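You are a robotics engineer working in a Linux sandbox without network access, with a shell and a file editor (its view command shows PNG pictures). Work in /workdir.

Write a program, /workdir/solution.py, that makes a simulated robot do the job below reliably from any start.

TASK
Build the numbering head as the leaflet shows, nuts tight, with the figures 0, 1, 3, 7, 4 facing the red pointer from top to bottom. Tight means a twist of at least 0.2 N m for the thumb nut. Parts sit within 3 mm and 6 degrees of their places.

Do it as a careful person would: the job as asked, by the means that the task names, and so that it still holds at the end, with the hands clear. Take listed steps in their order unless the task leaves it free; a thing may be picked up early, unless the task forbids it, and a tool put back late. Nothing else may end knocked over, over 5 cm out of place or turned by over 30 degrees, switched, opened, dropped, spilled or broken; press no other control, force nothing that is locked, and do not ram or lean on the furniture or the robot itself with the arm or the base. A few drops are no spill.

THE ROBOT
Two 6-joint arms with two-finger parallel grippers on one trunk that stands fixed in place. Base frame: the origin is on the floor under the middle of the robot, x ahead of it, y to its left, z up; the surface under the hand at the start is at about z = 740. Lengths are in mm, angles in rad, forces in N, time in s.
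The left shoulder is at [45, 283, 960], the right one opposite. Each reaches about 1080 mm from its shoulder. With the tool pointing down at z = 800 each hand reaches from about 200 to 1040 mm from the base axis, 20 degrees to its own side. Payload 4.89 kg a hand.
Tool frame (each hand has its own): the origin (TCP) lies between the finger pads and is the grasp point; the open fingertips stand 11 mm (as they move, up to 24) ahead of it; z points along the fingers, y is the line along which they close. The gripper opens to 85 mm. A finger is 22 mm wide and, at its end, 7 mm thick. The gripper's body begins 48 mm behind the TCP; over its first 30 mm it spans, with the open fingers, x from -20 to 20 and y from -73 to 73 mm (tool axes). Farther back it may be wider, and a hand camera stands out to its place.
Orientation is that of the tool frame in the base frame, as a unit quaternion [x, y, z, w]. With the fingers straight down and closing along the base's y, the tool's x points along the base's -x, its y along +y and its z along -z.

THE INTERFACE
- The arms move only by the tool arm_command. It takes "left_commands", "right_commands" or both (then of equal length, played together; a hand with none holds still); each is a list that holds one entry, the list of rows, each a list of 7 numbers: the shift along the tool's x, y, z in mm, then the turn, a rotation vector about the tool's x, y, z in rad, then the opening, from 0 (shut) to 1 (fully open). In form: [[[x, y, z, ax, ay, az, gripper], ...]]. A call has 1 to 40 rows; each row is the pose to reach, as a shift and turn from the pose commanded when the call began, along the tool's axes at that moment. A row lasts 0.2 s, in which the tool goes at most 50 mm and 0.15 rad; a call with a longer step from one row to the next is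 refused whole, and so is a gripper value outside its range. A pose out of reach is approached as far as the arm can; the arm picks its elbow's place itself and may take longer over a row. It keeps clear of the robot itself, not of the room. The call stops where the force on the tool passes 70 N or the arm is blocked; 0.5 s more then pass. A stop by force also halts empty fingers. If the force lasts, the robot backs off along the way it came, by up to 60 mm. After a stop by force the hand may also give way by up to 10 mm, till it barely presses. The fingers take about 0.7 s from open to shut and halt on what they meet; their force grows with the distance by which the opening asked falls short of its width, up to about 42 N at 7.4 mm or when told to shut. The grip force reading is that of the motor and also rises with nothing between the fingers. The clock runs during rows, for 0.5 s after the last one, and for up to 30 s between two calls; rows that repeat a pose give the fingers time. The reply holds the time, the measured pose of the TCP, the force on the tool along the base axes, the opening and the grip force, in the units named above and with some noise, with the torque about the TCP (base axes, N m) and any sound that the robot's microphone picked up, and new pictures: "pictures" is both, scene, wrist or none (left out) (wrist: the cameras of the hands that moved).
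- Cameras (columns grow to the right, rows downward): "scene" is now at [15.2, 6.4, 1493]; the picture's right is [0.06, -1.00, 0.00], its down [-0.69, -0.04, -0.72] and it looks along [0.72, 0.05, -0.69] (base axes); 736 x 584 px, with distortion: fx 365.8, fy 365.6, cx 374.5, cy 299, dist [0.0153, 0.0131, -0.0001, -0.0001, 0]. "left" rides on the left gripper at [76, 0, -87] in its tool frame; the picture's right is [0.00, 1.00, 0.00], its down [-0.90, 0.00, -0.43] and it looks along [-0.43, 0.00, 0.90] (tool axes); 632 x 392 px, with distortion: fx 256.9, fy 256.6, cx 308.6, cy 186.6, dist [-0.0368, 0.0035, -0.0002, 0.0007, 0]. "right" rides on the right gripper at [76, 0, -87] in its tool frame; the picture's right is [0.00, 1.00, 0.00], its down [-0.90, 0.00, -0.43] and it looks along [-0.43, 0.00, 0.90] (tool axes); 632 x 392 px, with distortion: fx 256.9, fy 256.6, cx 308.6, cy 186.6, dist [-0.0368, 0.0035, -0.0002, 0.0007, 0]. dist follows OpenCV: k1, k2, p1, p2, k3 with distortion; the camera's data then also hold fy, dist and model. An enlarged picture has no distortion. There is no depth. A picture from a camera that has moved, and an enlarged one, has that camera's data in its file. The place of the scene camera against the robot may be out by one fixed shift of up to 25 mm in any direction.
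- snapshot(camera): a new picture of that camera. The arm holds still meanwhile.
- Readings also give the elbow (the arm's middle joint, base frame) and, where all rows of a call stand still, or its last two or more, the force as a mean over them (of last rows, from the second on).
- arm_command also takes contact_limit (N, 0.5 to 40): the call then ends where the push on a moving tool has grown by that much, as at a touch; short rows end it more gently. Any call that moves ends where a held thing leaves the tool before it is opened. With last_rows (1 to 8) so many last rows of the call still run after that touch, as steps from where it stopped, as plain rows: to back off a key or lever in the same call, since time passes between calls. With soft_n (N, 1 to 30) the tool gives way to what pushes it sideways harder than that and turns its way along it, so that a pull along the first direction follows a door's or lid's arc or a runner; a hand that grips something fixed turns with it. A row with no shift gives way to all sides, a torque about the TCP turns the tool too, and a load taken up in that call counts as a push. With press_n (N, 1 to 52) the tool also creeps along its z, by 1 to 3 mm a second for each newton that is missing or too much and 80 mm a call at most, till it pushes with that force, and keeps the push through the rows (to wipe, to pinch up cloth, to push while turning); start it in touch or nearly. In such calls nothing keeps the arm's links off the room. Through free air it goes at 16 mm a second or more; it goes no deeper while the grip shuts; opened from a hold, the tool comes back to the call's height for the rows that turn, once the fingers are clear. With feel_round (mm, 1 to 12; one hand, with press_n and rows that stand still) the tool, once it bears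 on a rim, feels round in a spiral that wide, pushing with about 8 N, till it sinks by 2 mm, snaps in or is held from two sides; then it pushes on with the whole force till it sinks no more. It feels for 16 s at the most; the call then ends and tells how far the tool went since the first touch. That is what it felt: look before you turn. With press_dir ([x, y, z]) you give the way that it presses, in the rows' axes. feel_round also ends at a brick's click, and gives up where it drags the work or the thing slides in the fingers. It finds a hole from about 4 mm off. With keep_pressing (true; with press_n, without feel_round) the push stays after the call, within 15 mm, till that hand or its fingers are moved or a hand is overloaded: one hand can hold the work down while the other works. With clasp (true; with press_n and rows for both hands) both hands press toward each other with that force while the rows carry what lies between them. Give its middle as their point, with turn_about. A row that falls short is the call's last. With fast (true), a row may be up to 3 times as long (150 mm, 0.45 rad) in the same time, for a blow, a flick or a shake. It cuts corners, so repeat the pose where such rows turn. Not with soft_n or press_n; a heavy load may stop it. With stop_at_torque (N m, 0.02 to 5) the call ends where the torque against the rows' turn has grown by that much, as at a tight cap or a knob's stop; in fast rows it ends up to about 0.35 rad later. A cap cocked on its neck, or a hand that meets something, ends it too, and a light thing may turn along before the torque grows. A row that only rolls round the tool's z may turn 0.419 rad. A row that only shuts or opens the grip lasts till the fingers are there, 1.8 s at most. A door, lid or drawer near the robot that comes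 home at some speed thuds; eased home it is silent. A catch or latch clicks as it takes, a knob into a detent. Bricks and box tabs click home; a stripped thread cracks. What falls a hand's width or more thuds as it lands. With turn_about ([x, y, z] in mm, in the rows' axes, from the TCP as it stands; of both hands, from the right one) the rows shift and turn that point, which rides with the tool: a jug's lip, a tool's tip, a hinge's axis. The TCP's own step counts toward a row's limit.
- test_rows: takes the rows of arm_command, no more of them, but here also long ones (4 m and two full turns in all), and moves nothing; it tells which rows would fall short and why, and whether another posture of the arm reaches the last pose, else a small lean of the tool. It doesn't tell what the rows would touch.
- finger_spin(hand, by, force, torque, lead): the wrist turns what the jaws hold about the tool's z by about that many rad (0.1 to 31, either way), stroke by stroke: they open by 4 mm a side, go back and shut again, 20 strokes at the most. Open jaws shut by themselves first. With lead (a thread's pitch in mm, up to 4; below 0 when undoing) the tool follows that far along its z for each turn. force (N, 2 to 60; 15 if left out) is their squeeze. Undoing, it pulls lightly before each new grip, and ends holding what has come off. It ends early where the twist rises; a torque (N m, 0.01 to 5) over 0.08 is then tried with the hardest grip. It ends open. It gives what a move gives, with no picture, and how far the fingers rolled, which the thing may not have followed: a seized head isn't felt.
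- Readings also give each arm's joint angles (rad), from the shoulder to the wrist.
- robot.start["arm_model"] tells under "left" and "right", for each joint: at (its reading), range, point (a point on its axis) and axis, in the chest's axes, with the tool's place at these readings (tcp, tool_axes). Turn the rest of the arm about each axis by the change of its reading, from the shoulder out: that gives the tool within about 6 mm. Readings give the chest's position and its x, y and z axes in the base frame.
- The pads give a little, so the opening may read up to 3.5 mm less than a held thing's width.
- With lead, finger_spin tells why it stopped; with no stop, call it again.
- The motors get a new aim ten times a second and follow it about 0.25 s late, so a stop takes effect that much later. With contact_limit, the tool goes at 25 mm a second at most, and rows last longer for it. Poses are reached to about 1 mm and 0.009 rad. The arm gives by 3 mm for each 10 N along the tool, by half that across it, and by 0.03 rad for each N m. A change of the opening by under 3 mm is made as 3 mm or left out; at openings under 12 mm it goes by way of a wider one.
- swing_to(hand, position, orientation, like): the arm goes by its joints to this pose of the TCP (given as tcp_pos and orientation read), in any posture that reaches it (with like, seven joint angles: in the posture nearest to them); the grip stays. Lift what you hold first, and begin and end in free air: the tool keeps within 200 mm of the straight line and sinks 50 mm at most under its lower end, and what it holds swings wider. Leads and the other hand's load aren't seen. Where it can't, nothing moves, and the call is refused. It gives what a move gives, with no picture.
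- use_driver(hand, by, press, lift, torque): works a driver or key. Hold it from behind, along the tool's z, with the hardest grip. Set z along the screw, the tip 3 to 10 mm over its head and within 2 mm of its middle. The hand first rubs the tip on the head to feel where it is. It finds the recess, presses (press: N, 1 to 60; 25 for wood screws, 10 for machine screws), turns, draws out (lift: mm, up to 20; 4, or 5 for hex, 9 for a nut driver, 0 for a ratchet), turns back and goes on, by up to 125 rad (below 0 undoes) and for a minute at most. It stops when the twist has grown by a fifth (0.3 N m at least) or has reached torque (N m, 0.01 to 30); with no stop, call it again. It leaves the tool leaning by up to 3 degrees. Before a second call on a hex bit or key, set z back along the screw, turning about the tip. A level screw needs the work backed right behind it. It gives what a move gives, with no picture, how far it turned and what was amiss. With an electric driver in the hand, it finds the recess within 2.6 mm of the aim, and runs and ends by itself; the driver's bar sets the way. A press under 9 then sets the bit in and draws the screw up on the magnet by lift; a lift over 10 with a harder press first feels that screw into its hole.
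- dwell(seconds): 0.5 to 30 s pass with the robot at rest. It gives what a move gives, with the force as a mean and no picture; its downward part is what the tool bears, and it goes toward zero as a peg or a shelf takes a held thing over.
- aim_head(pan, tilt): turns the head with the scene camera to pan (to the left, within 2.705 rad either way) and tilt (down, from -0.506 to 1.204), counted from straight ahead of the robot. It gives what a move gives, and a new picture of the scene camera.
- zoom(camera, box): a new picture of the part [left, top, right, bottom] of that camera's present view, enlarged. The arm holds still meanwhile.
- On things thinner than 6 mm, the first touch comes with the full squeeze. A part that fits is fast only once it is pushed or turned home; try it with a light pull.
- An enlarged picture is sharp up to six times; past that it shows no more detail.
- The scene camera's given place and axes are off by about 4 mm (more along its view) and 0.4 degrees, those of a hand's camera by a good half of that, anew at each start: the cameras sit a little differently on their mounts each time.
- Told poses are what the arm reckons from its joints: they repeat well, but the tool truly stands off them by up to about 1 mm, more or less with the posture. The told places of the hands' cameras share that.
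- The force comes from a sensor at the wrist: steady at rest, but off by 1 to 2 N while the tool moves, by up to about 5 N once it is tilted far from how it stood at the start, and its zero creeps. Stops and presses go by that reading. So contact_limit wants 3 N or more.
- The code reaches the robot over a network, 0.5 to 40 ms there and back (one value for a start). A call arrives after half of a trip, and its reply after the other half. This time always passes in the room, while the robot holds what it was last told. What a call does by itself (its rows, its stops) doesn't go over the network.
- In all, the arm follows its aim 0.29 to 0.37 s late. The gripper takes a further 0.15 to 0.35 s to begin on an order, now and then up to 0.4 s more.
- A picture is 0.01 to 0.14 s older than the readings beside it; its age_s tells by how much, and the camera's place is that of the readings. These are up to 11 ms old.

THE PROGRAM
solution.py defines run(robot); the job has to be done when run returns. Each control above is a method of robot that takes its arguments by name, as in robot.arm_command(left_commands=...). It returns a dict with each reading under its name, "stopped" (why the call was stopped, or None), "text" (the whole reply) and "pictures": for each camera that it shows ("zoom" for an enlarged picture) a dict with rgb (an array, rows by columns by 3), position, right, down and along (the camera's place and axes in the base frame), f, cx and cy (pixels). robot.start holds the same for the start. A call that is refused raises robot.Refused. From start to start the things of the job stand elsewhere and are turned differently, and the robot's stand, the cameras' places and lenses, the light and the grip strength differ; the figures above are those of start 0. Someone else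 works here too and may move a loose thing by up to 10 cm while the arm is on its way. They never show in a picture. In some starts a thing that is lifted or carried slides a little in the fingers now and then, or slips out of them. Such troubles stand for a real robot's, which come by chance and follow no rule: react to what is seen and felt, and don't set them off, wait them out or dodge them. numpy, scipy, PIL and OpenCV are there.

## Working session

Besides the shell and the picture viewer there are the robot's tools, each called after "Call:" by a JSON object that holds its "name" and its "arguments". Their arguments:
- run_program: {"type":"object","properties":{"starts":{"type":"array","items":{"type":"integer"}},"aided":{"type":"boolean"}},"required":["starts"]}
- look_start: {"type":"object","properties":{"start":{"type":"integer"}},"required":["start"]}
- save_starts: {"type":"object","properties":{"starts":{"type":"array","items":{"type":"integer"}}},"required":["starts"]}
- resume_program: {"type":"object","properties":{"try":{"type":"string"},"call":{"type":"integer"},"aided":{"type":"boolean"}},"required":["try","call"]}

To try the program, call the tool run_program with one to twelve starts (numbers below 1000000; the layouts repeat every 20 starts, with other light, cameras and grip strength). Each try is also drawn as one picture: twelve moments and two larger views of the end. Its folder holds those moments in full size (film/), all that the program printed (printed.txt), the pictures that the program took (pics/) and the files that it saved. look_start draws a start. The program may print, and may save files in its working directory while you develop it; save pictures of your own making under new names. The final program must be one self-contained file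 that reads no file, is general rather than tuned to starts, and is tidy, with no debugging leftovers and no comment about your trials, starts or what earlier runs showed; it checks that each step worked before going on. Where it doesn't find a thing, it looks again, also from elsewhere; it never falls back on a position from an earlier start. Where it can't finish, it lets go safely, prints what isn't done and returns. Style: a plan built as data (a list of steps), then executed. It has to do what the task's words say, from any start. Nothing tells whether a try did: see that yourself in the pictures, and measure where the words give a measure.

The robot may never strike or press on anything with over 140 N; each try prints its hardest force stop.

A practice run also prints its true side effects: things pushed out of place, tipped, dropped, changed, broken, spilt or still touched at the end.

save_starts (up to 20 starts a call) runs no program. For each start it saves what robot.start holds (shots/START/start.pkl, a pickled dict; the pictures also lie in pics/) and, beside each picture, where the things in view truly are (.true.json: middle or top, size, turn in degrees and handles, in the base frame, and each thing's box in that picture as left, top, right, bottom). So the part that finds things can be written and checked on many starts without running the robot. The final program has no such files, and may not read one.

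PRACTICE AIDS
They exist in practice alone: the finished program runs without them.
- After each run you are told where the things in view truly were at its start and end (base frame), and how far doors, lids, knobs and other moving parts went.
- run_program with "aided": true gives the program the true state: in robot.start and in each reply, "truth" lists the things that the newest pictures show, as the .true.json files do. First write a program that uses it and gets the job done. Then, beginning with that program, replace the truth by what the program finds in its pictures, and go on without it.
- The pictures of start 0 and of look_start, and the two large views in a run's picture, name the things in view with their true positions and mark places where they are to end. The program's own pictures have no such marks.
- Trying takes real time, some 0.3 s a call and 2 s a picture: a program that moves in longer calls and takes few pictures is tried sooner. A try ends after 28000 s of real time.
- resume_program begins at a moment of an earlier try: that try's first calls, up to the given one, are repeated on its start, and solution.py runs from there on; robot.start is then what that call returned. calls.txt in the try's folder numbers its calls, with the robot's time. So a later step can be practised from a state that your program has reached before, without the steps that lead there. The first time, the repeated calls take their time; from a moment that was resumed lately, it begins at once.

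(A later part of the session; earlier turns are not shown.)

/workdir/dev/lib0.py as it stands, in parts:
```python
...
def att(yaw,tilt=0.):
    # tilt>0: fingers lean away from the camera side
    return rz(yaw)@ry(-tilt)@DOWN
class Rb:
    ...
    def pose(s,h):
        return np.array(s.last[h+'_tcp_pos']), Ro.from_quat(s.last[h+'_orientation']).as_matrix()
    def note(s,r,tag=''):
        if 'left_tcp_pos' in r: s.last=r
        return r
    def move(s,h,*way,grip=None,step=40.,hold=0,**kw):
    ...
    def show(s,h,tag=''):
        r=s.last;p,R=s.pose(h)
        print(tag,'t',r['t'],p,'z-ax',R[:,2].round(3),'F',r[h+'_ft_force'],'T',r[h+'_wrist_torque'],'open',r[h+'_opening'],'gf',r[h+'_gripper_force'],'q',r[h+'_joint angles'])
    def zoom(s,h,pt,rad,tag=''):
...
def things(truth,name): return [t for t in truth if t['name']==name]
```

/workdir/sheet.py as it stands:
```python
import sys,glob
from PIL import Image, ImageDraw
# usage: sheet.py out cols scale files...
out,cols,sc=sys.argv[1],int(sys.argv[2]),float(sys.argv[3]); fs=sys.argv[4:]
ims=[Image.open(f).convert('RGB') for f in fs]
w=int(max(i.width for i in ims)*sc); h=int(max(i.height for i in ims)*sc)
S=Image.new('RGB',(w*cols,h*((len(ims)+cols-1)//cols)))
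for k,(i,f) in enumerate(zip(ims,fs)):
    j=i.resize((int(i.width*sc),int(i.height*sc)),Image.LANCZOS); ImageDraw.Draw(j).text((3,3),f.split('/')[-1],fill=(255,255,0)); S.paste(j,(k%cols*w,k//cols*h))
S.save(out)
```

```bash
cd /workdir
cat > dev/e3.py <<'EOF'
def settle(b,h,p,R,n=3):
    for i in range(n):
        q,S=b.pose(h); e=np.array(p)-q
        print('   err',e,Ro.from_matrix(R@S.T).as_rotvec()*1000)
        if np.linalg.norm(e)<0.15: break
        b.move(h,(p,R),hold=1)
def run(robot):
    b=Rb(robot); T=robot.start['truth']
    f=np.array([734.7,-121.6]); R=att(np.radians(8))
    h='right'
    b.move('left',([560,380,1000],att(0)))
    b.move(h,([f[0]+75,f[1]+10,940],att(0.14,0)))
    b.move(h,([f[0]+15,f[1]-22,870],att(1.7,0.5)),hold=2)
    b.zoom(h,[*f,857],18,'post')
    b.move(h,([f[0]+15,f[1]-22,930],att(0)))
    ring=things(T,'spacer ring'); disc=things(T,'figure disc')
    for k,(hand,t) in enumerate([('right',ring[0]),('left',disc[0]),('right',ring[1]),('left',disc[1])]):
        h=hand; c=t['centre'][:2]
        if h=='right': z=756+23.6-1; Rp=att(np.radians(3)); g=0.5; below=22.6
        else: z=741.5+21.5; Rp=att(np.radians((t['yaw']+18)%36-18)); g=0.75; below=23
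        b.move(h,([*c,930],Rp),([*c,z+30],Rp),grip=g)
        b.move(h,([*c,z],Rp),step=15,hold=1); settle(b,h,[*c,z],Rp)
        b.move(h,grip=0); b.show(h,'gripped')
        b.move(h,([*c,z+20],Rp),([*c,930],Rp),([*f,930],R),([*f,869+below+6],R),hold=1); settle(b,h,[*f,869+below+6],R)
        r=b.zoom(h,[*f,875],32,'held')
        r=b.move(h,([*f,869+below-12],R),contact_limit=4,step=4); b.show(h,'on thread')
        r=b.move(h,([*f,824],R),contact_limit=4,step=4); b.show(h,'down')
        if r['stopped']:
            r=b.move(h,press_n=8,feel_round=2,hold=1); b.show(h,'felt'); print([l for l in r['text'].split('\n') if not l.startswith(('left_','right_','chest','head'))])
            r=b.move(h,([*b.pose(h)[0][:2],824],R),contact_limit=6,step=4); b.show(h,'down')
        r=b.move(h,grip=g); print([l for l in r['text'].split('\n') if not l.startswith(('left_','right_','chest','head'))])
        r=b.move(h,([*f,930],R),pictures='wrist')
        print([(t['name'],t['centre'],t['yaw'],t['tilt']) for t in r['truth'] if np.linalg.norm(t['centre'][:2]-f)<20])
        b.move(h,([650,-300 if h=='right' else 250,930],att(0)))
    b.zoom('scene',[*f,800],90)
EOF
cat dev/lib0.py dev/e3.py > solution.py
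```

```text
(no output)
```

Call:
{"name": "run_program", "arguments": {"starts": [0], "aided": true}}

```text
start 0: the program ran to its end; ended at 123 s after 74 calls; force stops 0; side effects: none; picture: runs/006_start0/film.png
truly, at the start (base frame, mm): numbering head base middle [748.0, -120.0, 805.0], turned -82.0 degrees; spacer ring middle [819.0, -249.0, 758.0], turned -87.0 degrees; figure disc middle [658.0, 210.0, 746.0], turned 67.0 degrees; spacer ring middle [879.0, -246.0, 758.0], turned -87.0 degrees; figure disc middle [772.0, 165.0, 746.0], turned 72.0 degrees; spacer ring middle [939.0, -243.0, 758.0], turned -87.0 degrees; figure disc middle [659.0, 300.0, 746.0], turned -170.0 degrees; spacer ring middle [999.0, -239.0, 758.0], turned -87.0 degrees; figure disc middle [718.0, 32.0, 746.0], turned -57.0 degrees; spacer ring middle [1059.0, -236.0, 758.0], turned -87.0 degrees; figure disc middle [699.0, 493.0, 746.0], turned -139.0 degrees; distance sleeve middle [863.0, -26.0, 795.0], turned -98.0 degrees; top cheek middle [638.0, 104.0, 744.0], turned 155.0 degrees; thumb nut middle [654.0, -322.0, 747.0], turned -171.0 degrees; thumb nut middle [703.0, -353.0, 747.0], turned -111.0 degrees; spacer board middle [939.0, -243.0, 748.0], turned -87.0 degrees
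truly, at the end (base frame, mm): numbering head base middle [748.0, -120.0, 805.0], turned -82.0 degrees; figure disc middle [734.0, -122.0, 769.0], turned 79.0 degrees; figure disc middle [734.0, -121.0, 787.0], turned 79.0 degrees; spacer ring middle [939.0, -243.0, 758.0], turned -87.0 degrees; figure disc middle [659.0, 300.0, 746.0], turned -170.0 degrees; spacer ring middle [999.0, -239.0, 758.0], turned -87.0 degrees; figure disc middle [718.0, 32.0, 746.0], turned -57.0 degrees; spacer ring middle [1059.0, -236.0, 758.0], turned -87.0 degrees; figure disc middle [699.0, 493.0, 746.0], turned -139.0 degrees; distance sleeve middle [863.0, -26.0, 795.0], turned -98.0 degrees; top cheek middle [638.0, 104.0, 744.0], turned 155.0 degrees; thumb nut middle [654.0, -322.0, 747.0], turned -171.0 degrees; thumb nut middle [703.0, -353.0, 747.0], turned -111.0 degrees; spacer board middle [939.0, -243.0, 748.0], turned -87.0 degrees; peg stand middle [863.0, -26.0, 755.0], turned -98.0 degrees; leaflet middle [1031.0, 80.0, 873.0], turned -94.0 degrees
32, 0.689, 0.0, 1.319, 2.011, 1.566, 0.094]
  stopped: stopped in row 5 (right hand): the force on the tool changed by as much as was asked; the commanded pose now lies on the row's line, as far along as the tool got
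down t 83.5 [ 734.9 -121.5  867.6] z-ax [ 0.    0.01 -1.  ] F [0.5, 0.5, -0.2] T [-0.08, 0.09, -0.01] open 26.0 gf 41.4 q [0.232, 0.702, 0.0, 1.332, 2.035, 1.566, 0.094]
  stopped: stopped in row 2 (right hand): it sank and bears again, or is held from two sides; the commanded pose is now the measured one
felt t 91.8 [ 734.  -121.9  821. ] z-ax [ 0.  0. -1.] F [-0.4, 0.5, 3.0] T [-0.11, -0.02, -0.03] open 26.0 gf 41.6 q [0.232, 0.754, 0.0, 1.374, 2.129, 1.567, 0.096]
['t: 91.8', "right joints allow a turn about the tool's z of: [2.967, -3.142]", 'the right tool went since the first touch: [-0.7, -0.3, 0.0]', 'stopped in row 2 (right hand): it sank and bears again, or is held from two sides; the commanded pose is now the measured one']
down t 92.6 [ 733.8 -121.9  824.1] z-ax [ 0.  0. -1.] F [0.1, 0.3, -0.2] T [-0.06, 0.0, -0.01] open 26.0 gf 41.8 q [0.232, 0.75, 0.0, 1.372, 2.124, 1.569, 0.096]
['t: 94.0', "right joints allow a turn about the tool's z of: [2.967, -3.142]"]
[('numbering head base', [748.0, -120.0, 805.0], -82.0, 0), ('spacer ring', [734.0, -122.0, 760.0], -81.0, 0), ('figure disc', [734.0, -122.0, 769.0], 79.0, 0), ('spacer ring', [734.0, -121.0, 778.0], -80.0, 0)]
   err [-0.4  0.7 -0.1] [-4.  4.  6.]
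   err [ 0.9 -0.4 -0.5] [-4.  6.  6.]
   err [-0.2  0.4  0.8] [ 6. -4. -4.]
gripped t 105.5 [772.1 165.3 763.5] z-ax [-0.  0. -1.] F [-0.3, 0.2, 0.1] T [0.01, -0.07, 0.0] open 46.8 gf 41.9 q [0.166, 0.874, 0.0, 1.314, 2.183, 1.573, 0.169]
   err [ 1.1 -0.5 -0.1] [ 4.13 -1.72  1.57]
   err [-0.2  0.9 -0.1] [-4.41  5.7   1.57]
   err [-0.2 -0.5  0. ] [ 6.26 -3.57  1.57]
on thread t 113.8 [ 734.8 -122.2  880. ] z-ax [-0.  0. -1.] F [-0.1, -0.1, 0.0] T [0.03, -0.04, -0.02] open 46.8 gf 41.0 q [0.522, 1.045, 0.0, 0.654, 1.695, 1.573, 0.66]
down t 117.5 [ 734.5 -121.3  823.9] z-ax [ 0. -0. -1.] F [0.1, 0.2, -0.2] T [-0.02, -0.02, 0.0] open 46.8 gf 41.8 q [0.52, 1.073, 0.0, 0.747, 1.824, 1.569, 0.658]
['t: 118.9', "left joints allow a turn about the tool's z of: [3.665, -2.269]"]
[('numbering head base', [748.0, -120.0, 805.0], -82.0, 0), ('spacer ring', [734.0, -122.0, 760.0], -81.0, 0), ('figure disc', [734.0, -122.0, 769.0], 79.0, 0), ('spacer ring', [734.0, -121.0, 778.0], -81.0, 0), ('figure disc', [734.0, -121.0, 787.0], 79.0, 0)]
```

```bash
cd /workdir; cut -c1-260 runs/006_start0/printed.txt | head -40; cd runs/006_start0/pics; f=($(ls *zoom.png)); python3 /workdir/sheet.py /tmp/a.png 2 1 ${f[@]:0:6}
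```

```text
   err [ 0.7  0.1 -0.4] [ 0.    0.   -5.62]
   err [-0.2  0.   0.7] [ 0.    0.   -5.62]
   err [-0.4 -0.1 -0.6] [0.   0.   4.37]
gripped t 18.8 [ 818.2 -249.2  778.2] z-ax [-0.  0. -1.] F [0.8, 1.0, 0.1] T [-0.17, 0.13, -0.01] open 26.0 gf 41.9 q [0.049, 0.895, 0.0, 1.227, 2.124, 1.569, 0.0]
   err [ 0.2 -0.8  0.6] [1.99 0.14 1.57]
   err [-0.2  0.3 -0.5] [ 2.    0.14 -6.55]
   err [-0.5  0.5  0.5] [1.99 0.14 1.57]
on thread t 26.3 [ 735.1 -121.7  879. ] z-ax [ 0. -0. -1.] F [0.3, 0.2, 0.8] T [-0.05, 0.04, 0.0] open 26.0 gf 41.8 q [0.234, 0.691, 0.0, 1.318, 2.009, 1.573, 0.096]
  stopped: stopped in row 5 (right hand): the force on the tool changed by as much as was asked; the commanded pose now lies on the row's line, as far along as the tool got
down t 27.9 [ 735.3 -121.6  868.2] z-ax [ 0. -0. -1.] F [0.3, 0.4, 0.5] T [-0.06, 0.1, -0.02] open 26.0 gf 41.3 q [0.234, 0.703, 0.0, 1.328, 2.032, 1.573, 0.096]
  stopped: stopped in row 2 (right hand): it sank and bears again, or is held from two sides; the commanded pose is now the measured one
felt t 34.3 [ 734.  -122.   820.8] z-ax [ 0.    0.01 -1.  ] F [-0.4, -0.3, 1.4] T [0.02, -0.05, -0.02] open 26.0 gf 41.6 q [0.232, 0.752, 0.0, 1.377, 2.135, 1.566, 0.093]
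['t: 34.3', "right joints allow a turn about the tool's z of: [2.967, -3.142]", 'the right tool went since the first touch: [-1.5, -0.4, -47.4]', 'stopped in row 2 (right hand): it sank and bears again, or is held from two sides; the commanded pose is now the 
down t 35.1 [ 733.9 -122.2  823.6] z-ax [ 0.01 -0.   -1.  ] F [0.3, -0.2, -0.3] T [0.01, 0.04, 0.0] open 26.0 gf 41.7 q [0.234, 0.75, 0.0, 1.372, 2.126, 1.574, 0.096]
['t: 36.5', "right joints allow a turn about the tool's z of: [2.967, -3.142]"]
[('numbering head base', [748.0, -120.0, 805.0], -82.0, 0), ('spacer ring', [734.0, -122.0, 760.0], -81.0, 0)]
   err [-0.2 -0.4 -0.2] [2.09 1.91 0.76]
   err [-0.2 -0.4 -0.2] [2.09 1.91 0.76]
   err [ 0.6  0.9 -0.4] [-7.99  0.35  0.76]
gripped t 48.5 [658.1 210.3 762.5] z-ax [-0.01 -0.   -1.  ] F [0.2, 0.1, 0.4] T [0.0, 0.01, -0.01] open 46.8 gf 41.5 q [0.122, 0.656, 0.0, 1.754, 2.403, 1.567, 0.035]
   err [-1.   0.   0.7] [-2.28  3.85 -4.56]
   err [ 0.1  0.1 -0.9] [-2.28  3.85 -4.56]
   err [-0.1  0.   0.4] [ 6.4  -5.57  7.55]
on thread t 57.1 [ 734.8 -121.9  879.8] z-ax [ 0.  0. -1.] F [0.0, 0.6, -0.2] T [-0.06, -0.03, -0.03] open 46.8 gf 41.8 q [0.522, 1.038, 0.0, 0.67, 1.71, 1.574, 0.665]
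down t 60.5 [ 734.6 -121.7  824.4] z-ax [-0.01  0.   -1.  ] F [-0.2, 0.2, -0.5] T [-0.02, -0.05, 0.0] open 46.8 gf 41.1 q [0.52, 1.08, 0.0, 0.73, 1.805, 1.571, 0.654]
['t: 61.8', "left joints allow a turn about the tool's z of: [3.665, -2.269]"]
[('numbering head base', [748.0, -120.0, 805.0], -82.0, 0), ('spacer ring', [734.0, -122.0, 760.0], -81.0, 0), ('figure disc', [735.0, -122.0, 769.0], 79.0, 0)]
   err [0.  0.3 0.2] [1.89 4.05 0.37]
   err [-0.2  0.3  0. ] [ 2.16 -5.94  0.37]
   err [-0.1 -0.8  0.1] [1.89 4.05 0.37]
gripped t 74.1 [ 879.2 -246.6  778.6] z-ax [ 0.    0.01 -1.  ] F [0.0, -0.1, 0.1] T [-0.01, 0.02, 0.0] open 26.0 gf 41.4 q [0.045, 1.037, 0.0, 0.944, 1.984, 1.564, -0.005]
   err [ 0.3  0.  -0.5] [ 4.41 -5.7   1.57]
   err [-0.3 -0.1  0.3] [-6.13  1.58 -6.55]
   err [-0.2 -0.2 -0.7] [3.85 2.27 1.57]
on thread t 81.9 [ 735.2 -121.2  879.4] z-ax [ 0.    0.01 -1.  ] F [-0.1, 0.5, -0.2] T [-0.11, -0.01, 0.01] open 26.0 gf 41.9 q [0.232, 0.689, 0.0, 1.319, 2.011, 1.566, 0.094]
  stopped: stopped in row 5 (right hand): the force on the tool changed by as much as was asked; the commanded pose now lies on the row's line, as far along as the tool got
down t 83.5 [ 734.9 -121.5  867.6] z-ax [ 0.    0.01 -1.  ] F [0.5, 0.5, -0.2] T [-0.08, 0.09, -0.01] open 26.0 gf 41.4 q [0.232, 0.702, 0.0, 1.332, 2.035, 1.566, 0.094]
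  stopped: stopped in row 2 (right hand): it sank and bears again, or is held from two sides; the commanded pose is now the measured one
felt t 91.8 [ 734.  -121.9  821. ] z-ax [ 0.  0. -1.] F [-0.4, 0.5, 3.0] T [-0.11, -0.02, -0.03] open 26.0 gf 41.6 q [0.232, 0.754, 0.0, 1.374, 2.129, 1.567, 0.096]
['t: 91.8', "right joints allow a turn about the tool's z of: [2.967, -3.142]", 'the right tool went since the first touch: [-0.7, -0.3, 0.0]', 'stopped in row 2 (right hand): it sank and bears again, or is held from two sides; the commanded pose is now the me
```

View /tmp/a.png

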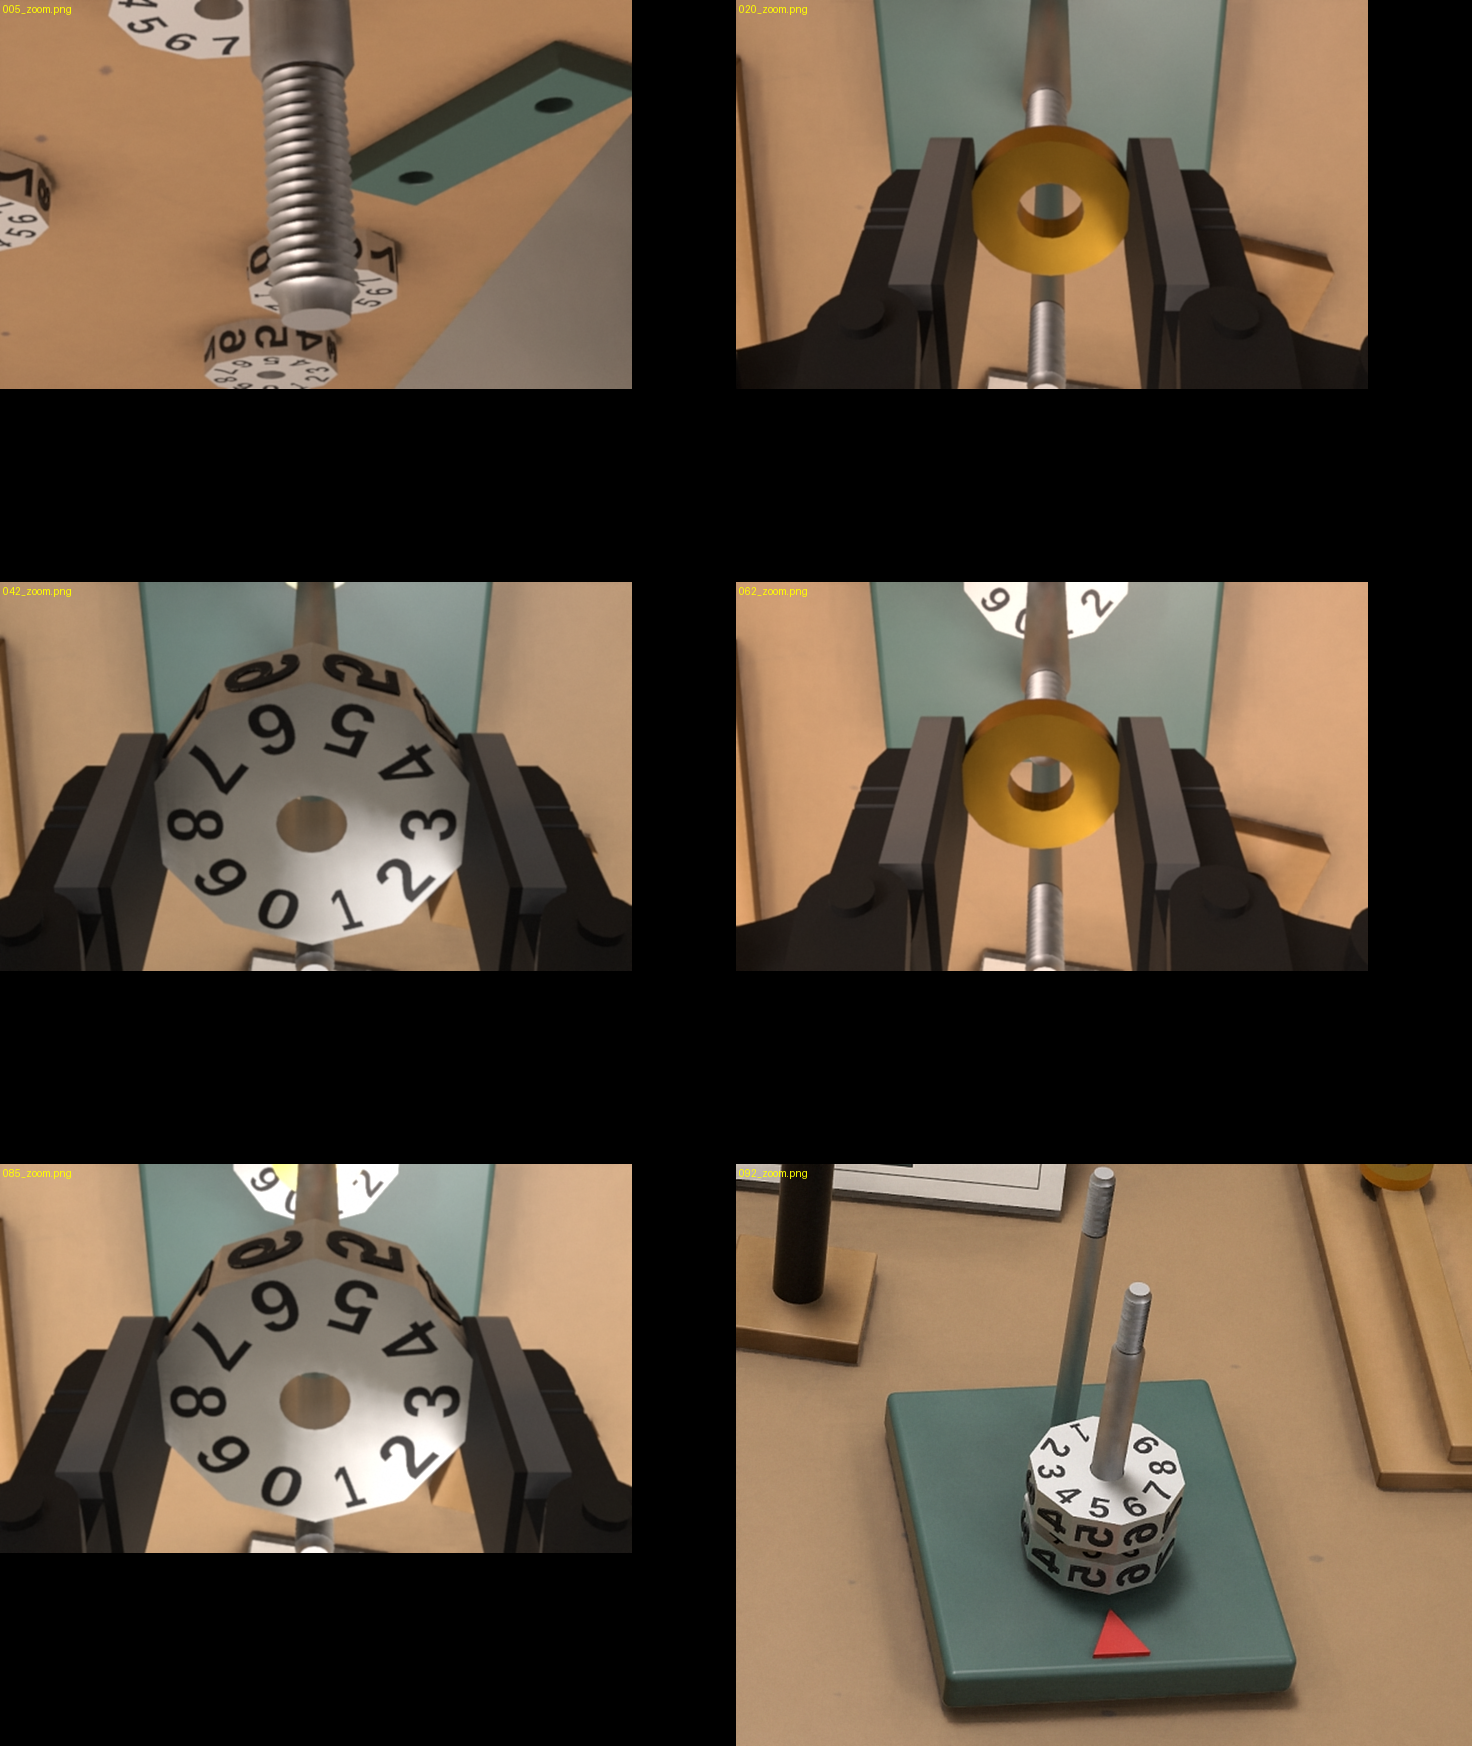

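```bash
cd /workdir; cat >> dev/lib0.py <<'EOF'
def extra(r): return [l for l in r['text'].split('\n') if not l.startswith(('left_','right_','chest','head','t:')) and 'joints allow' not in l]
def near(r,f,d=20): return [(t['name'],t['centre'],t['yaw'],t['tilt']) for t in r.get('truth',[]) if np.linalg.norm(np.array(t['centre'][:2])-f)<d]
EOF
cat > dev/e4.py <<'EOF'
def run(robot):
    b=Rb(robot); T=robot.start['truth']
    f=np.array([734.3,-121.8]); R=att(np.radians(8))
    h='right'
    b.move(h,([*f,920],R),hold=1)
    def raw(d,hold=0,w=(0,0,0)):
        p,S=b.pose(h)
        r=b.note(robot.arm_command(right_commands=[[[*map(float,S.T@np.array(d,float)),*w,1.0]]*(1+hold)]))
        q,S2=b.pose(h); print(d,'->',q-p,'abs',q-[*f,920],(Ro.from_matrix(S2@R.T).as_rotvec()*1000).round(1))
    for d in [(0,0,0)]*2+[(0.3,0,0)]*4+[(-0.3,0,0)]*4+[(0,0.3,0)]*4+[(0,-0.3,0)]*4+[(0,0,-1)]*3+[(0,0,1)]*3+[(0,0,-8),(0,0,8)]*2: raw(d)
    for i in range(3):
        r=b.note(robot.dwell(seconds=1)); print('dwell',b.pose(h)[0]-[*f,920])
    t=things(T,'thumb nut')[0]; c=t['centre'][:2]; z=742+23.6; Rp=att(0)
    b.move(h,([*c,930],Rp),([*c,z+30],Rp),grip=0.5)
    b.move(h,([*c,z],Rp),step=15,hold=1)
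    b.move(h,grip=0); b.show(h,'gripped'); below=b.pose(h)[0][2]-740
    b.move(h,([*c,z+20],Rp),([*c,930],Rp),([*f,930],R),([*f,869+below+6],R),hold=1)
    b.zoom(h,[*f,875],32,'held')
    r=b.move(h,([*f,869+below-12],R),contact_limit=4,step=3); b.show(h,'touch'); print(b.pose(h)[0][2]-below)
    r=b.move(h,press_n=6,feel_round=2,hold=1); b.show(h,'felt'); print(extra(r),b.pose(h)[0][2]-below)
    for i in range(5):
        r=b.note(robot.finger_spin(hand=h,by=25,lead=1.25,torque=0.3)); b.show(h,'spun'); print(extra(r))
        r=robot.snapshot(camera=h); print(near(r,f))
        b.zoom(h,[*f,865],32,'held')
        if 'twist' in r['text']: break
EOF
cat dev/lib0.py dev/e4.py > solution.py
```

```text
(no output)
```

Call:
{"name": "run_program", "arguments": {"starts": [0], "aided": true}}

```text
start 0: the program ran to its end; ended at 232 s after 54 calls; force stops 0; side effects: none; picture: runs/007_start0/film.png
truly, at the start (base frame, mm): numbering head base middle [748.0, -120.0, 805.0], turned -82.0 degrees; spacer ring middle [819.0, -249.0, 758.0], turned -87.0 degrees; figure disc middle [658.0, 210.0, 746.0], turned 67.0 degrees; spacer ring middle [879.0, -246.0, 758.0], turned -87.0 degrees; figure disc middle [772.0, 165.0, 746.0], turned 72.0 degrees; spacer ring middle [939.0, -243.0, 758.0], turned -87.0 degrees; figure disc middle [659.0, 300.0, 746.0], turned -170.0 degrees; spacer ring middle [999.0, -239.0, 758.0], turned -87.0 degrees; figure disc middle [718.0, 32.0, 746.0], turned -57.0 degrees; spacer ring middle [1059.0, -236.0, 758.0], turned -87.0 degrees; figure disc middle [699.0, 493.0, 746.0], turned -139.0 degrees; distance sleeve middle [863.0, -26.0, 795.0], turned -98.0 degrees; top cheek middle [638.0,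 104.0, 744.0], turned 155.0 degrees; thumb nut middle [654.0, -322.0, 747.0], turned -171.0 degrees; thumb nut middle [703.0, -353.0, 747.0], turned -111.0 degrees; spacer board middle [939.0, -243.0, 748.0], turned -87.0 degrees
truly, at the end (base frame, mm): numbering head base middle [747.0, -119.0, 805.0], turned -81.0 degrees; spacer ring middle [819.0, -249.0, 758.0], turned -87.0 degrees; figure disc middle [658.0, 210.0, 746.0], turned 67.0 degrees; spacer ring middle [879.0, -246.0, 758.0], turned -87.0 degrees; figure disc middle [772.0, 165.0, 746.0], turned 72.0 degrees; spacer ring middle [939.0, -243.0, 758.0], turned -87.0 degrees; figure disc middle [659.0, 300.0, 746.0], turned -170.0 degrees; figure disc middle [718.0, 32.0, 746.0], turned -57.0 degrees; figure disc middle [699.0, 493.0, 746.0], turned -139.0 degrees; distance sleeve middle [863.0, -26.0, 795.0], turned -98.0 degrees; top cheek middle [638.0, 104.0, 744.0], turned 155.0 degrees; thumb nut middle [733.0, -121.0, 862.0], turned -162.0 degrees; thumb nut middle [703.0, -353.0, 747.0], turned -111.0 degrees; peg stand middle [863.0, -26.0, 755.0], turned -98.0 degrees; spacer board middle [939.0, -243.0, 748.0], turned -87.0 degrees; leaflet middle [1031.0, 80.0, 873.0], turned -94.0 degrees
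ng as the tool got
touch t 41.1 [ 734.5 -122.2  888.3] z-ax [ 0.01  0.   -1.  ] F [-0.1, -0.1, 1.4] T [0.03, -0.04, 0.0] open 25.2 gf 41.7 q [0.234, 0.677, 0.0, 1.318, 2.0, 1.573, 0.091]
862.5999999999999
  stopped: stopped in row 2 (right hand): it sank and bears again, or is held from two sides; the commanded pose is now the measured one
felt t 46.6 [ 733.2 -121.8  887.9] z-ax [ 0.01  0.01 -1.  ] F [-2.7, 1.6, 2.0] T [-0.06, 0.01, -0.04] open 25.2 gf 42.6 q [0.232, 0.672, 0.0, 1.33, 2.016, 1.567, 0.091]
['the right tool went since the first touch: [-1.3, 0.3, -0.3]', 'stopped in row 2 (right hand): it sank and bears again, or is held from two sides; the commanded pose is now the measured one'] 862.1999999999999
spun t 112.4 [ 733.1 -121.7  884.2] z-ax [ 0.01  0.   -1.  ] F [0.2, 0.4, 0.8] T [-0.09, 0.04, 0.0] open 37.5 gf 0.2 q [0.234, 0.677, 0.0, 1.332, 2.021, 1.569, 2.698]
['fingers rolled: 18.326', 'strokes: 7']
[('numbering head base', [747.0, -119.0, 805.0], -81.0, 0), ('thumb nut', [733.0, -121.0, 866.0], -119.0, 0)]
spun t 173.9 [ 732.4 -122.3  881.2] z-ax [ 0.01 -0.01 -1.  ] F [0.5, 0.1, 0.3] T [-0.02, 0.08, -0.01] open 35.6 gf 0.1 q [0.236, 0.682, 0.0, 1.33, 2.016, 1.578, 2.712]
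['fingers rolled: 15.708', 'strokes: 6']
[('numbering head base', [747.0, -119.0, 805.0], -81.0, 0), ('thumb nut', [733.0, -121.0, 863.0], 61.0, 0)]
spun t 207.4 [ 733.4 -121.6  880.5] z-ax [ 0.01 -0.01 -1.  ] F [-0.6, 0.7, 0.3] T [-0.11, -0.09, 0.0] open 35.6 gf 0.1 q [0.237, 0.682, 0.0, 1.332, 2.023, 1.578, 0.354]
['fingers rolled: 3.543', 'strokes: 4', 'stopped: the twist at the wrist rose to the torque asked for']
[('numbering head base', [747.0, -119.0, 805.0], -81.0, 0), ('thumb nut', [733.0, -121.0, 862.0], -162.0, 0)]
spun t 220.0 [ 733.4 -121.6  880.5] z-ax [ 0.01 -0.   -1.  ] F [-0.1, -0.9, -0.2] T [0.12, 0.01, 0.0] open 35.6 gf 0.2 q [0.236, 0.682, 0.0, 1.33, 2.023, 1.576, 0.342]
['fingers rolled: 0.0', 'strokes: 2', 'stopped: the twist at the wrist rose to the torque asked for']
[('numbering head base', [747.0, -119.0, 805.0], -81.0, 0), ('thumb nut', [733.0, -121.0, 862.0], -162.0, 0)]
spun t 232.3 [ 733.4 -121.6  880.5] z-ax [ 0.01 -0.   -1.  ] F [0.2, 0.2, 0.7] T [-0.04, 0.03, 0.01] open 35.6 gf 0.1 q [0.236, 0.684, 0.0, 1.33, 2.021, 1.576, 0.346]
['fingers rolled: 0.0', 'strokes: 2', 'stopped: the twist at the wrist rose to the torque asked for']
[('numbering head base', [747.0, -119.0, 805.0], -81.0, 0), ('thumb nut', [733.0, -121.0, 862.0], -162.0, 0)]
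```

```bash
cd /workdir; d=$(ls -d runs/* | tail -1); cut -c1-300 $d/printed.txt | head -42
```

```text
(0, 0, 0) -> [ 0.  -0.3  0. ] abs [ 0.4 -0.3  0.1] [ 4.1 -1.7  2.4]
(0, 0, 0) -> [0. 0. 0.] abs [ 0.4 -0.3  0.1] [ 2.1 -1.9  2.4]
(0.3, 0, 0) -> [0. 0. 0.] abs [ 0.4 -0.3  0.1] [ 2.1 -1.9  2.4]
(0.3, 0, 0) -> [0.  0.1 0. ] abs [ 0.4 -0.2  0.1] [ 4.1 -1.7  2.4]
(0.3, 0, 0) -> [ 1.   0.  -0.3] abs [ 1.4 -0.2 -0.2] [ 4.1 -1.7  2.4]
(0.3, 0, 0) -> [0.  0.  0.1] abs [ 1.4 -0.2 -0.1] [ 2.1 -1.9  2.4]
(-0.3, 0, 0) -> [0. 0. 0.] abs [ 1.4 -0.2 -0.1] [ 2.1 -1.9  2.4]
(-0.3, 0, 0) -> [0. 0. 0.] abs [ 1.4 -0.2 -0.1] [ 2.1 -1.9  2.4]
(-0.3, 0, 0) -> [-1.2  0.   0.2] abs [ 0.2 -0.2  0.1] [ 2.1 -1.9  2.4]
(-0.3, 0, 0) -> [ 0.1  0.  -0.1] abs [ 0.3 -0.2  0. ] [ 4.1 -1.7  2.4]
(0, 0.3, 0) -> [ 0.  -0.1  0. ] abs [ 0.3 -0.3  0. ] [ 2.1 -1.9  2.4]
(0, 0.3, 0) -> [ 0.   0.9 -0.2] abs [ 0.3  0.6 -0.2] [ 2.1 -1.9  2.4]
(0, 0.3, 0) -> [0. 0. 0.] abs [ 0.3  0.6 -0.2] [ 4.1 -1.7  2.4]
(0, 0.3, 0) -> [0.  0.1 0. ] abs [ 0.3  0.7 -0.2] [ 4.1 -1.7  2.4]
(0, -0.3, 0) -> [0. 0. 0.] abs [ 0.3  0.7 -0.2] [ 4.1 -1.7  2.4]
(0, -0.3, 0) -> [0. 0. 0.] abs [ 0.3  0.7 -0.2] [ 4.1 -1.7  2.4]
(0, -0.3, 0) -> [0. 0. 0.] abs [ 0.3  0.7 -0.2] [ 4.1 -1.7  2.4]
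(0, -0.3, 0) -> [ 0.1 -0.8  0.1] abs [ 0.4 -0.1 -0.1] [ 4.1 -1.7  2.4]
(0, 0, -1) -> [ 0.  -0.2 -0.8] abs [ 0.4 -0.3 -0.9] [ 2.1 -1.9  2.4]
(0, 0, -1) -> [ 0.   0.1 -1.1] abs [ 0.4 -0.2 -2. ] [ 4.1 -1.7  2.4]
(0, 0, -1) -> [-0.1  0.1 -1.2] abs [ 0.3 -0.1 -3.2] [ 2.1 -1.9  2.4]
(0, 0, 1) -> [0.1 0.  1.1] abs [ 0.4 -0.1 -2.1] [ 2.1 -1.9  2.4]
(0, 0, 1) -> [ 0.1 -0.1  1.1] abs [ 0.5 -0.2 -1. ] [ 2.1 -1.9  2.4]
(0, 0, 1) -> [-0.1  0.   1. ] abs [ 0.4 -0.2  0. ] [ 2.1 -1.9  2.4]
(0, 0, -8) -> [ 0.   0.2 -7.5] abs [ 0.4  0.  -7.5] [ 2.1 -1.9  2.4]
(0, 0, 8) -> [ 0.  -0.2  7.2] abs [ 0.4 -0.2 -0.3] [ 4.1 -1.7  2.4]
(0, 0, -8) -> [-0.2  0.2 -7.3] abs [ 0.2  0.  -7.6] [ 2.1 -1.9  2.4]
(0, 0, 8) -> [0.1 0.  7.6] abs [0.3 0.  0. ] [ 4.1 -1.7  2.4]
dwell [ 0.3  0.  -0.2]
dwell [ 0.3  0.  -0.2]
dwell [ 0.3  0.  -0.1]
gripped t 36.0 [ 654.3 -322.3  765.7] z-ax [ 0.  0. -1.] F [0.5, 0.4, 0.3] T [-0.05, 0.1, 0.0] open 25.2 gf 41.0 q [-0.063, 0.597, 0.0, 1.862, 2.463, 1.566, -0.066]
  stopped: stopped in row 7 (right hand): the force on the tool changed by as much as was asked; the commanded pose now lies on the row's line, as far along as the tool got
touch t 41.1 [ 734.5 -122.2  888.3] z-ax [ 0.01  0.   -1.  ] F [-0.1, -0.1, 1.4] T [0.03, -0.04, 0.0] open 25.2 gf 41.7 q [0.234, 0.677, 0.0, 1.318, 2.0, 1.573, 0.091]
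862.5999999999999
  stopped: stopped in row 2 (right hand): it sank and bears again, or is held from two sides; the commanded pose is now the measured one
felt t 46.6 [ 733.2 -121.8  887.9] z-ax [ 0.01  0.01 -1.  ] F [-2.7, 1.6, 2.0] T [-0.06, 0.01, -0.04] open 25.2 gf 42.6 q [0.232, 0.672, 0.0, 1.33, 2.016, 1.567, 0.091]
['the right tool went since the first touch: [-1.3, 0.3, -0.3]', 'stopped in row 2 (right hand): it sank and bears again, or is held from two sides; the commanded pose is now the measured one'] 862.1999999999999
spun t 112.4 [ 733.1 -121.7  884.2] z-ax [ 0.01  0.   -1.  ] F [0.2, 0.4, 0.8] T [-0.09, 0.04, 0.0] open 37.5 gf 0.2 q [0.234, 0.677, 0.0, 1.332, 2.021, 1.569, 2.698]
['fingers rolled: 18.326', 'strokes: 7']
[('numbering head base', [747.0, -119.0, 805.0], -81.0, 0), ('thumb nut', [733.0, -121.0, 866.0], -119.0, 0)]
spun t 173.9 [ 732.4 -122.3  881.2] z-ax [ 0.01 -0.01 -1.  ] F [0.5, 0.1, 0.3] T [-0.02, 0.08, -0.01] open 35.6 gf 0.1 q [0.236, 0.682, 0.0, 1.33, 2.016, 1.578, 2.712]
```

```bash
cd /workdir
cat > dev/e5.py <<'EOF'
def run(robot):
    b=Rb(robot); T=robot.start['truth']
    S={'left':np.array([60,420]),'right':np.array([60,-420])}
    jobs=[]
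    for nm,h,n in(('spacer ring','right',2),('figure disc','left',3),('thumb nut','right',1)):
        ts=sorted(things(T,nm),key=lambda t:np.linalg.norm(t['centre'][:2]-S[h]))
        jobs+=[(h,t) for t in ts[:n] if np.linalg.norm(t['centre'][:2]-S[h])<880]
    for h,t in jobs:
        c=np.array(t['centre'][:2]); nm=t['name']
        home=np.array([560,300 if h=='left' else -330,930])
        r=b.move(h,([*c,900],att(0)),grip=0.75 if 'disc' in nm else 0.5,pictures='wrist')
        t2=min(things(r['truth'],nm),key=lambda u:np.linalg.norm(u['centre'][:2]-c))
        if np.linalg.norm(t2['centre'][:2]-c)>2: print('MOVED',t,t2)
        t=t2; c=np.array(t['centre'][:2])
        if 'ring' in nm: z=778.6; Rp=att(np.radians(t['yaw']+90))
        elif 'disc' in nm: z=763; Rp=att(np.radians((t['yaw']+18)%36-18))
        else: z=765.6; Rp=att(0)
        b.move(h,([*c,z+20],Rp),([*c,z],Rp),step=25,hold=1)
        b.move(h,grip=0); o0=b.last[h+'_opening']
        def chk(tag,r):
            p,R=b.pose(h); u=things(r['truth'],nm)
            if not u: print(nm,tag,'unseen',r[h+'_opening']); return
            u=min(u,key=lambda u:np.linalg.norm(u['centre']-p))
            rel=np.array(u['centre'])-p
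            bad=np.linalg.norm(rel-[0,0,t['centre'][2]-z])>2 or u['tilt']>1 or abs(r[h+'_opening']-o0)>1
            if bad: print(nm,tag,'t',r['t'],'rel',rel,u['centre'],'tilt',u['tilt'],'yaw',u['yaw'],t['yaw'],'open',o0,r[h+'_opening'],extra(r))
        chk('lift',b.move(h,([*c,z+20],Rp),([*c,910],Rp),pictures='wrist'))
        chk('carry',b.move(h,(home,Rp),([*c,910],Rp),hold=10,pictures='wrist'))
        b.move(h,([*c,z+20],Rp),([*c,z+1],Rp),step=25)
        b.move(h,grip=0.75 if 'disc' in nm else 0.5)
        b.move(h,([*c,930],Rp),(home,att(0)))
    print('done',len(jobs))
EOF
cat dev/lib0.py dev/e5.py > solution.py
```

```text
(no output)
```

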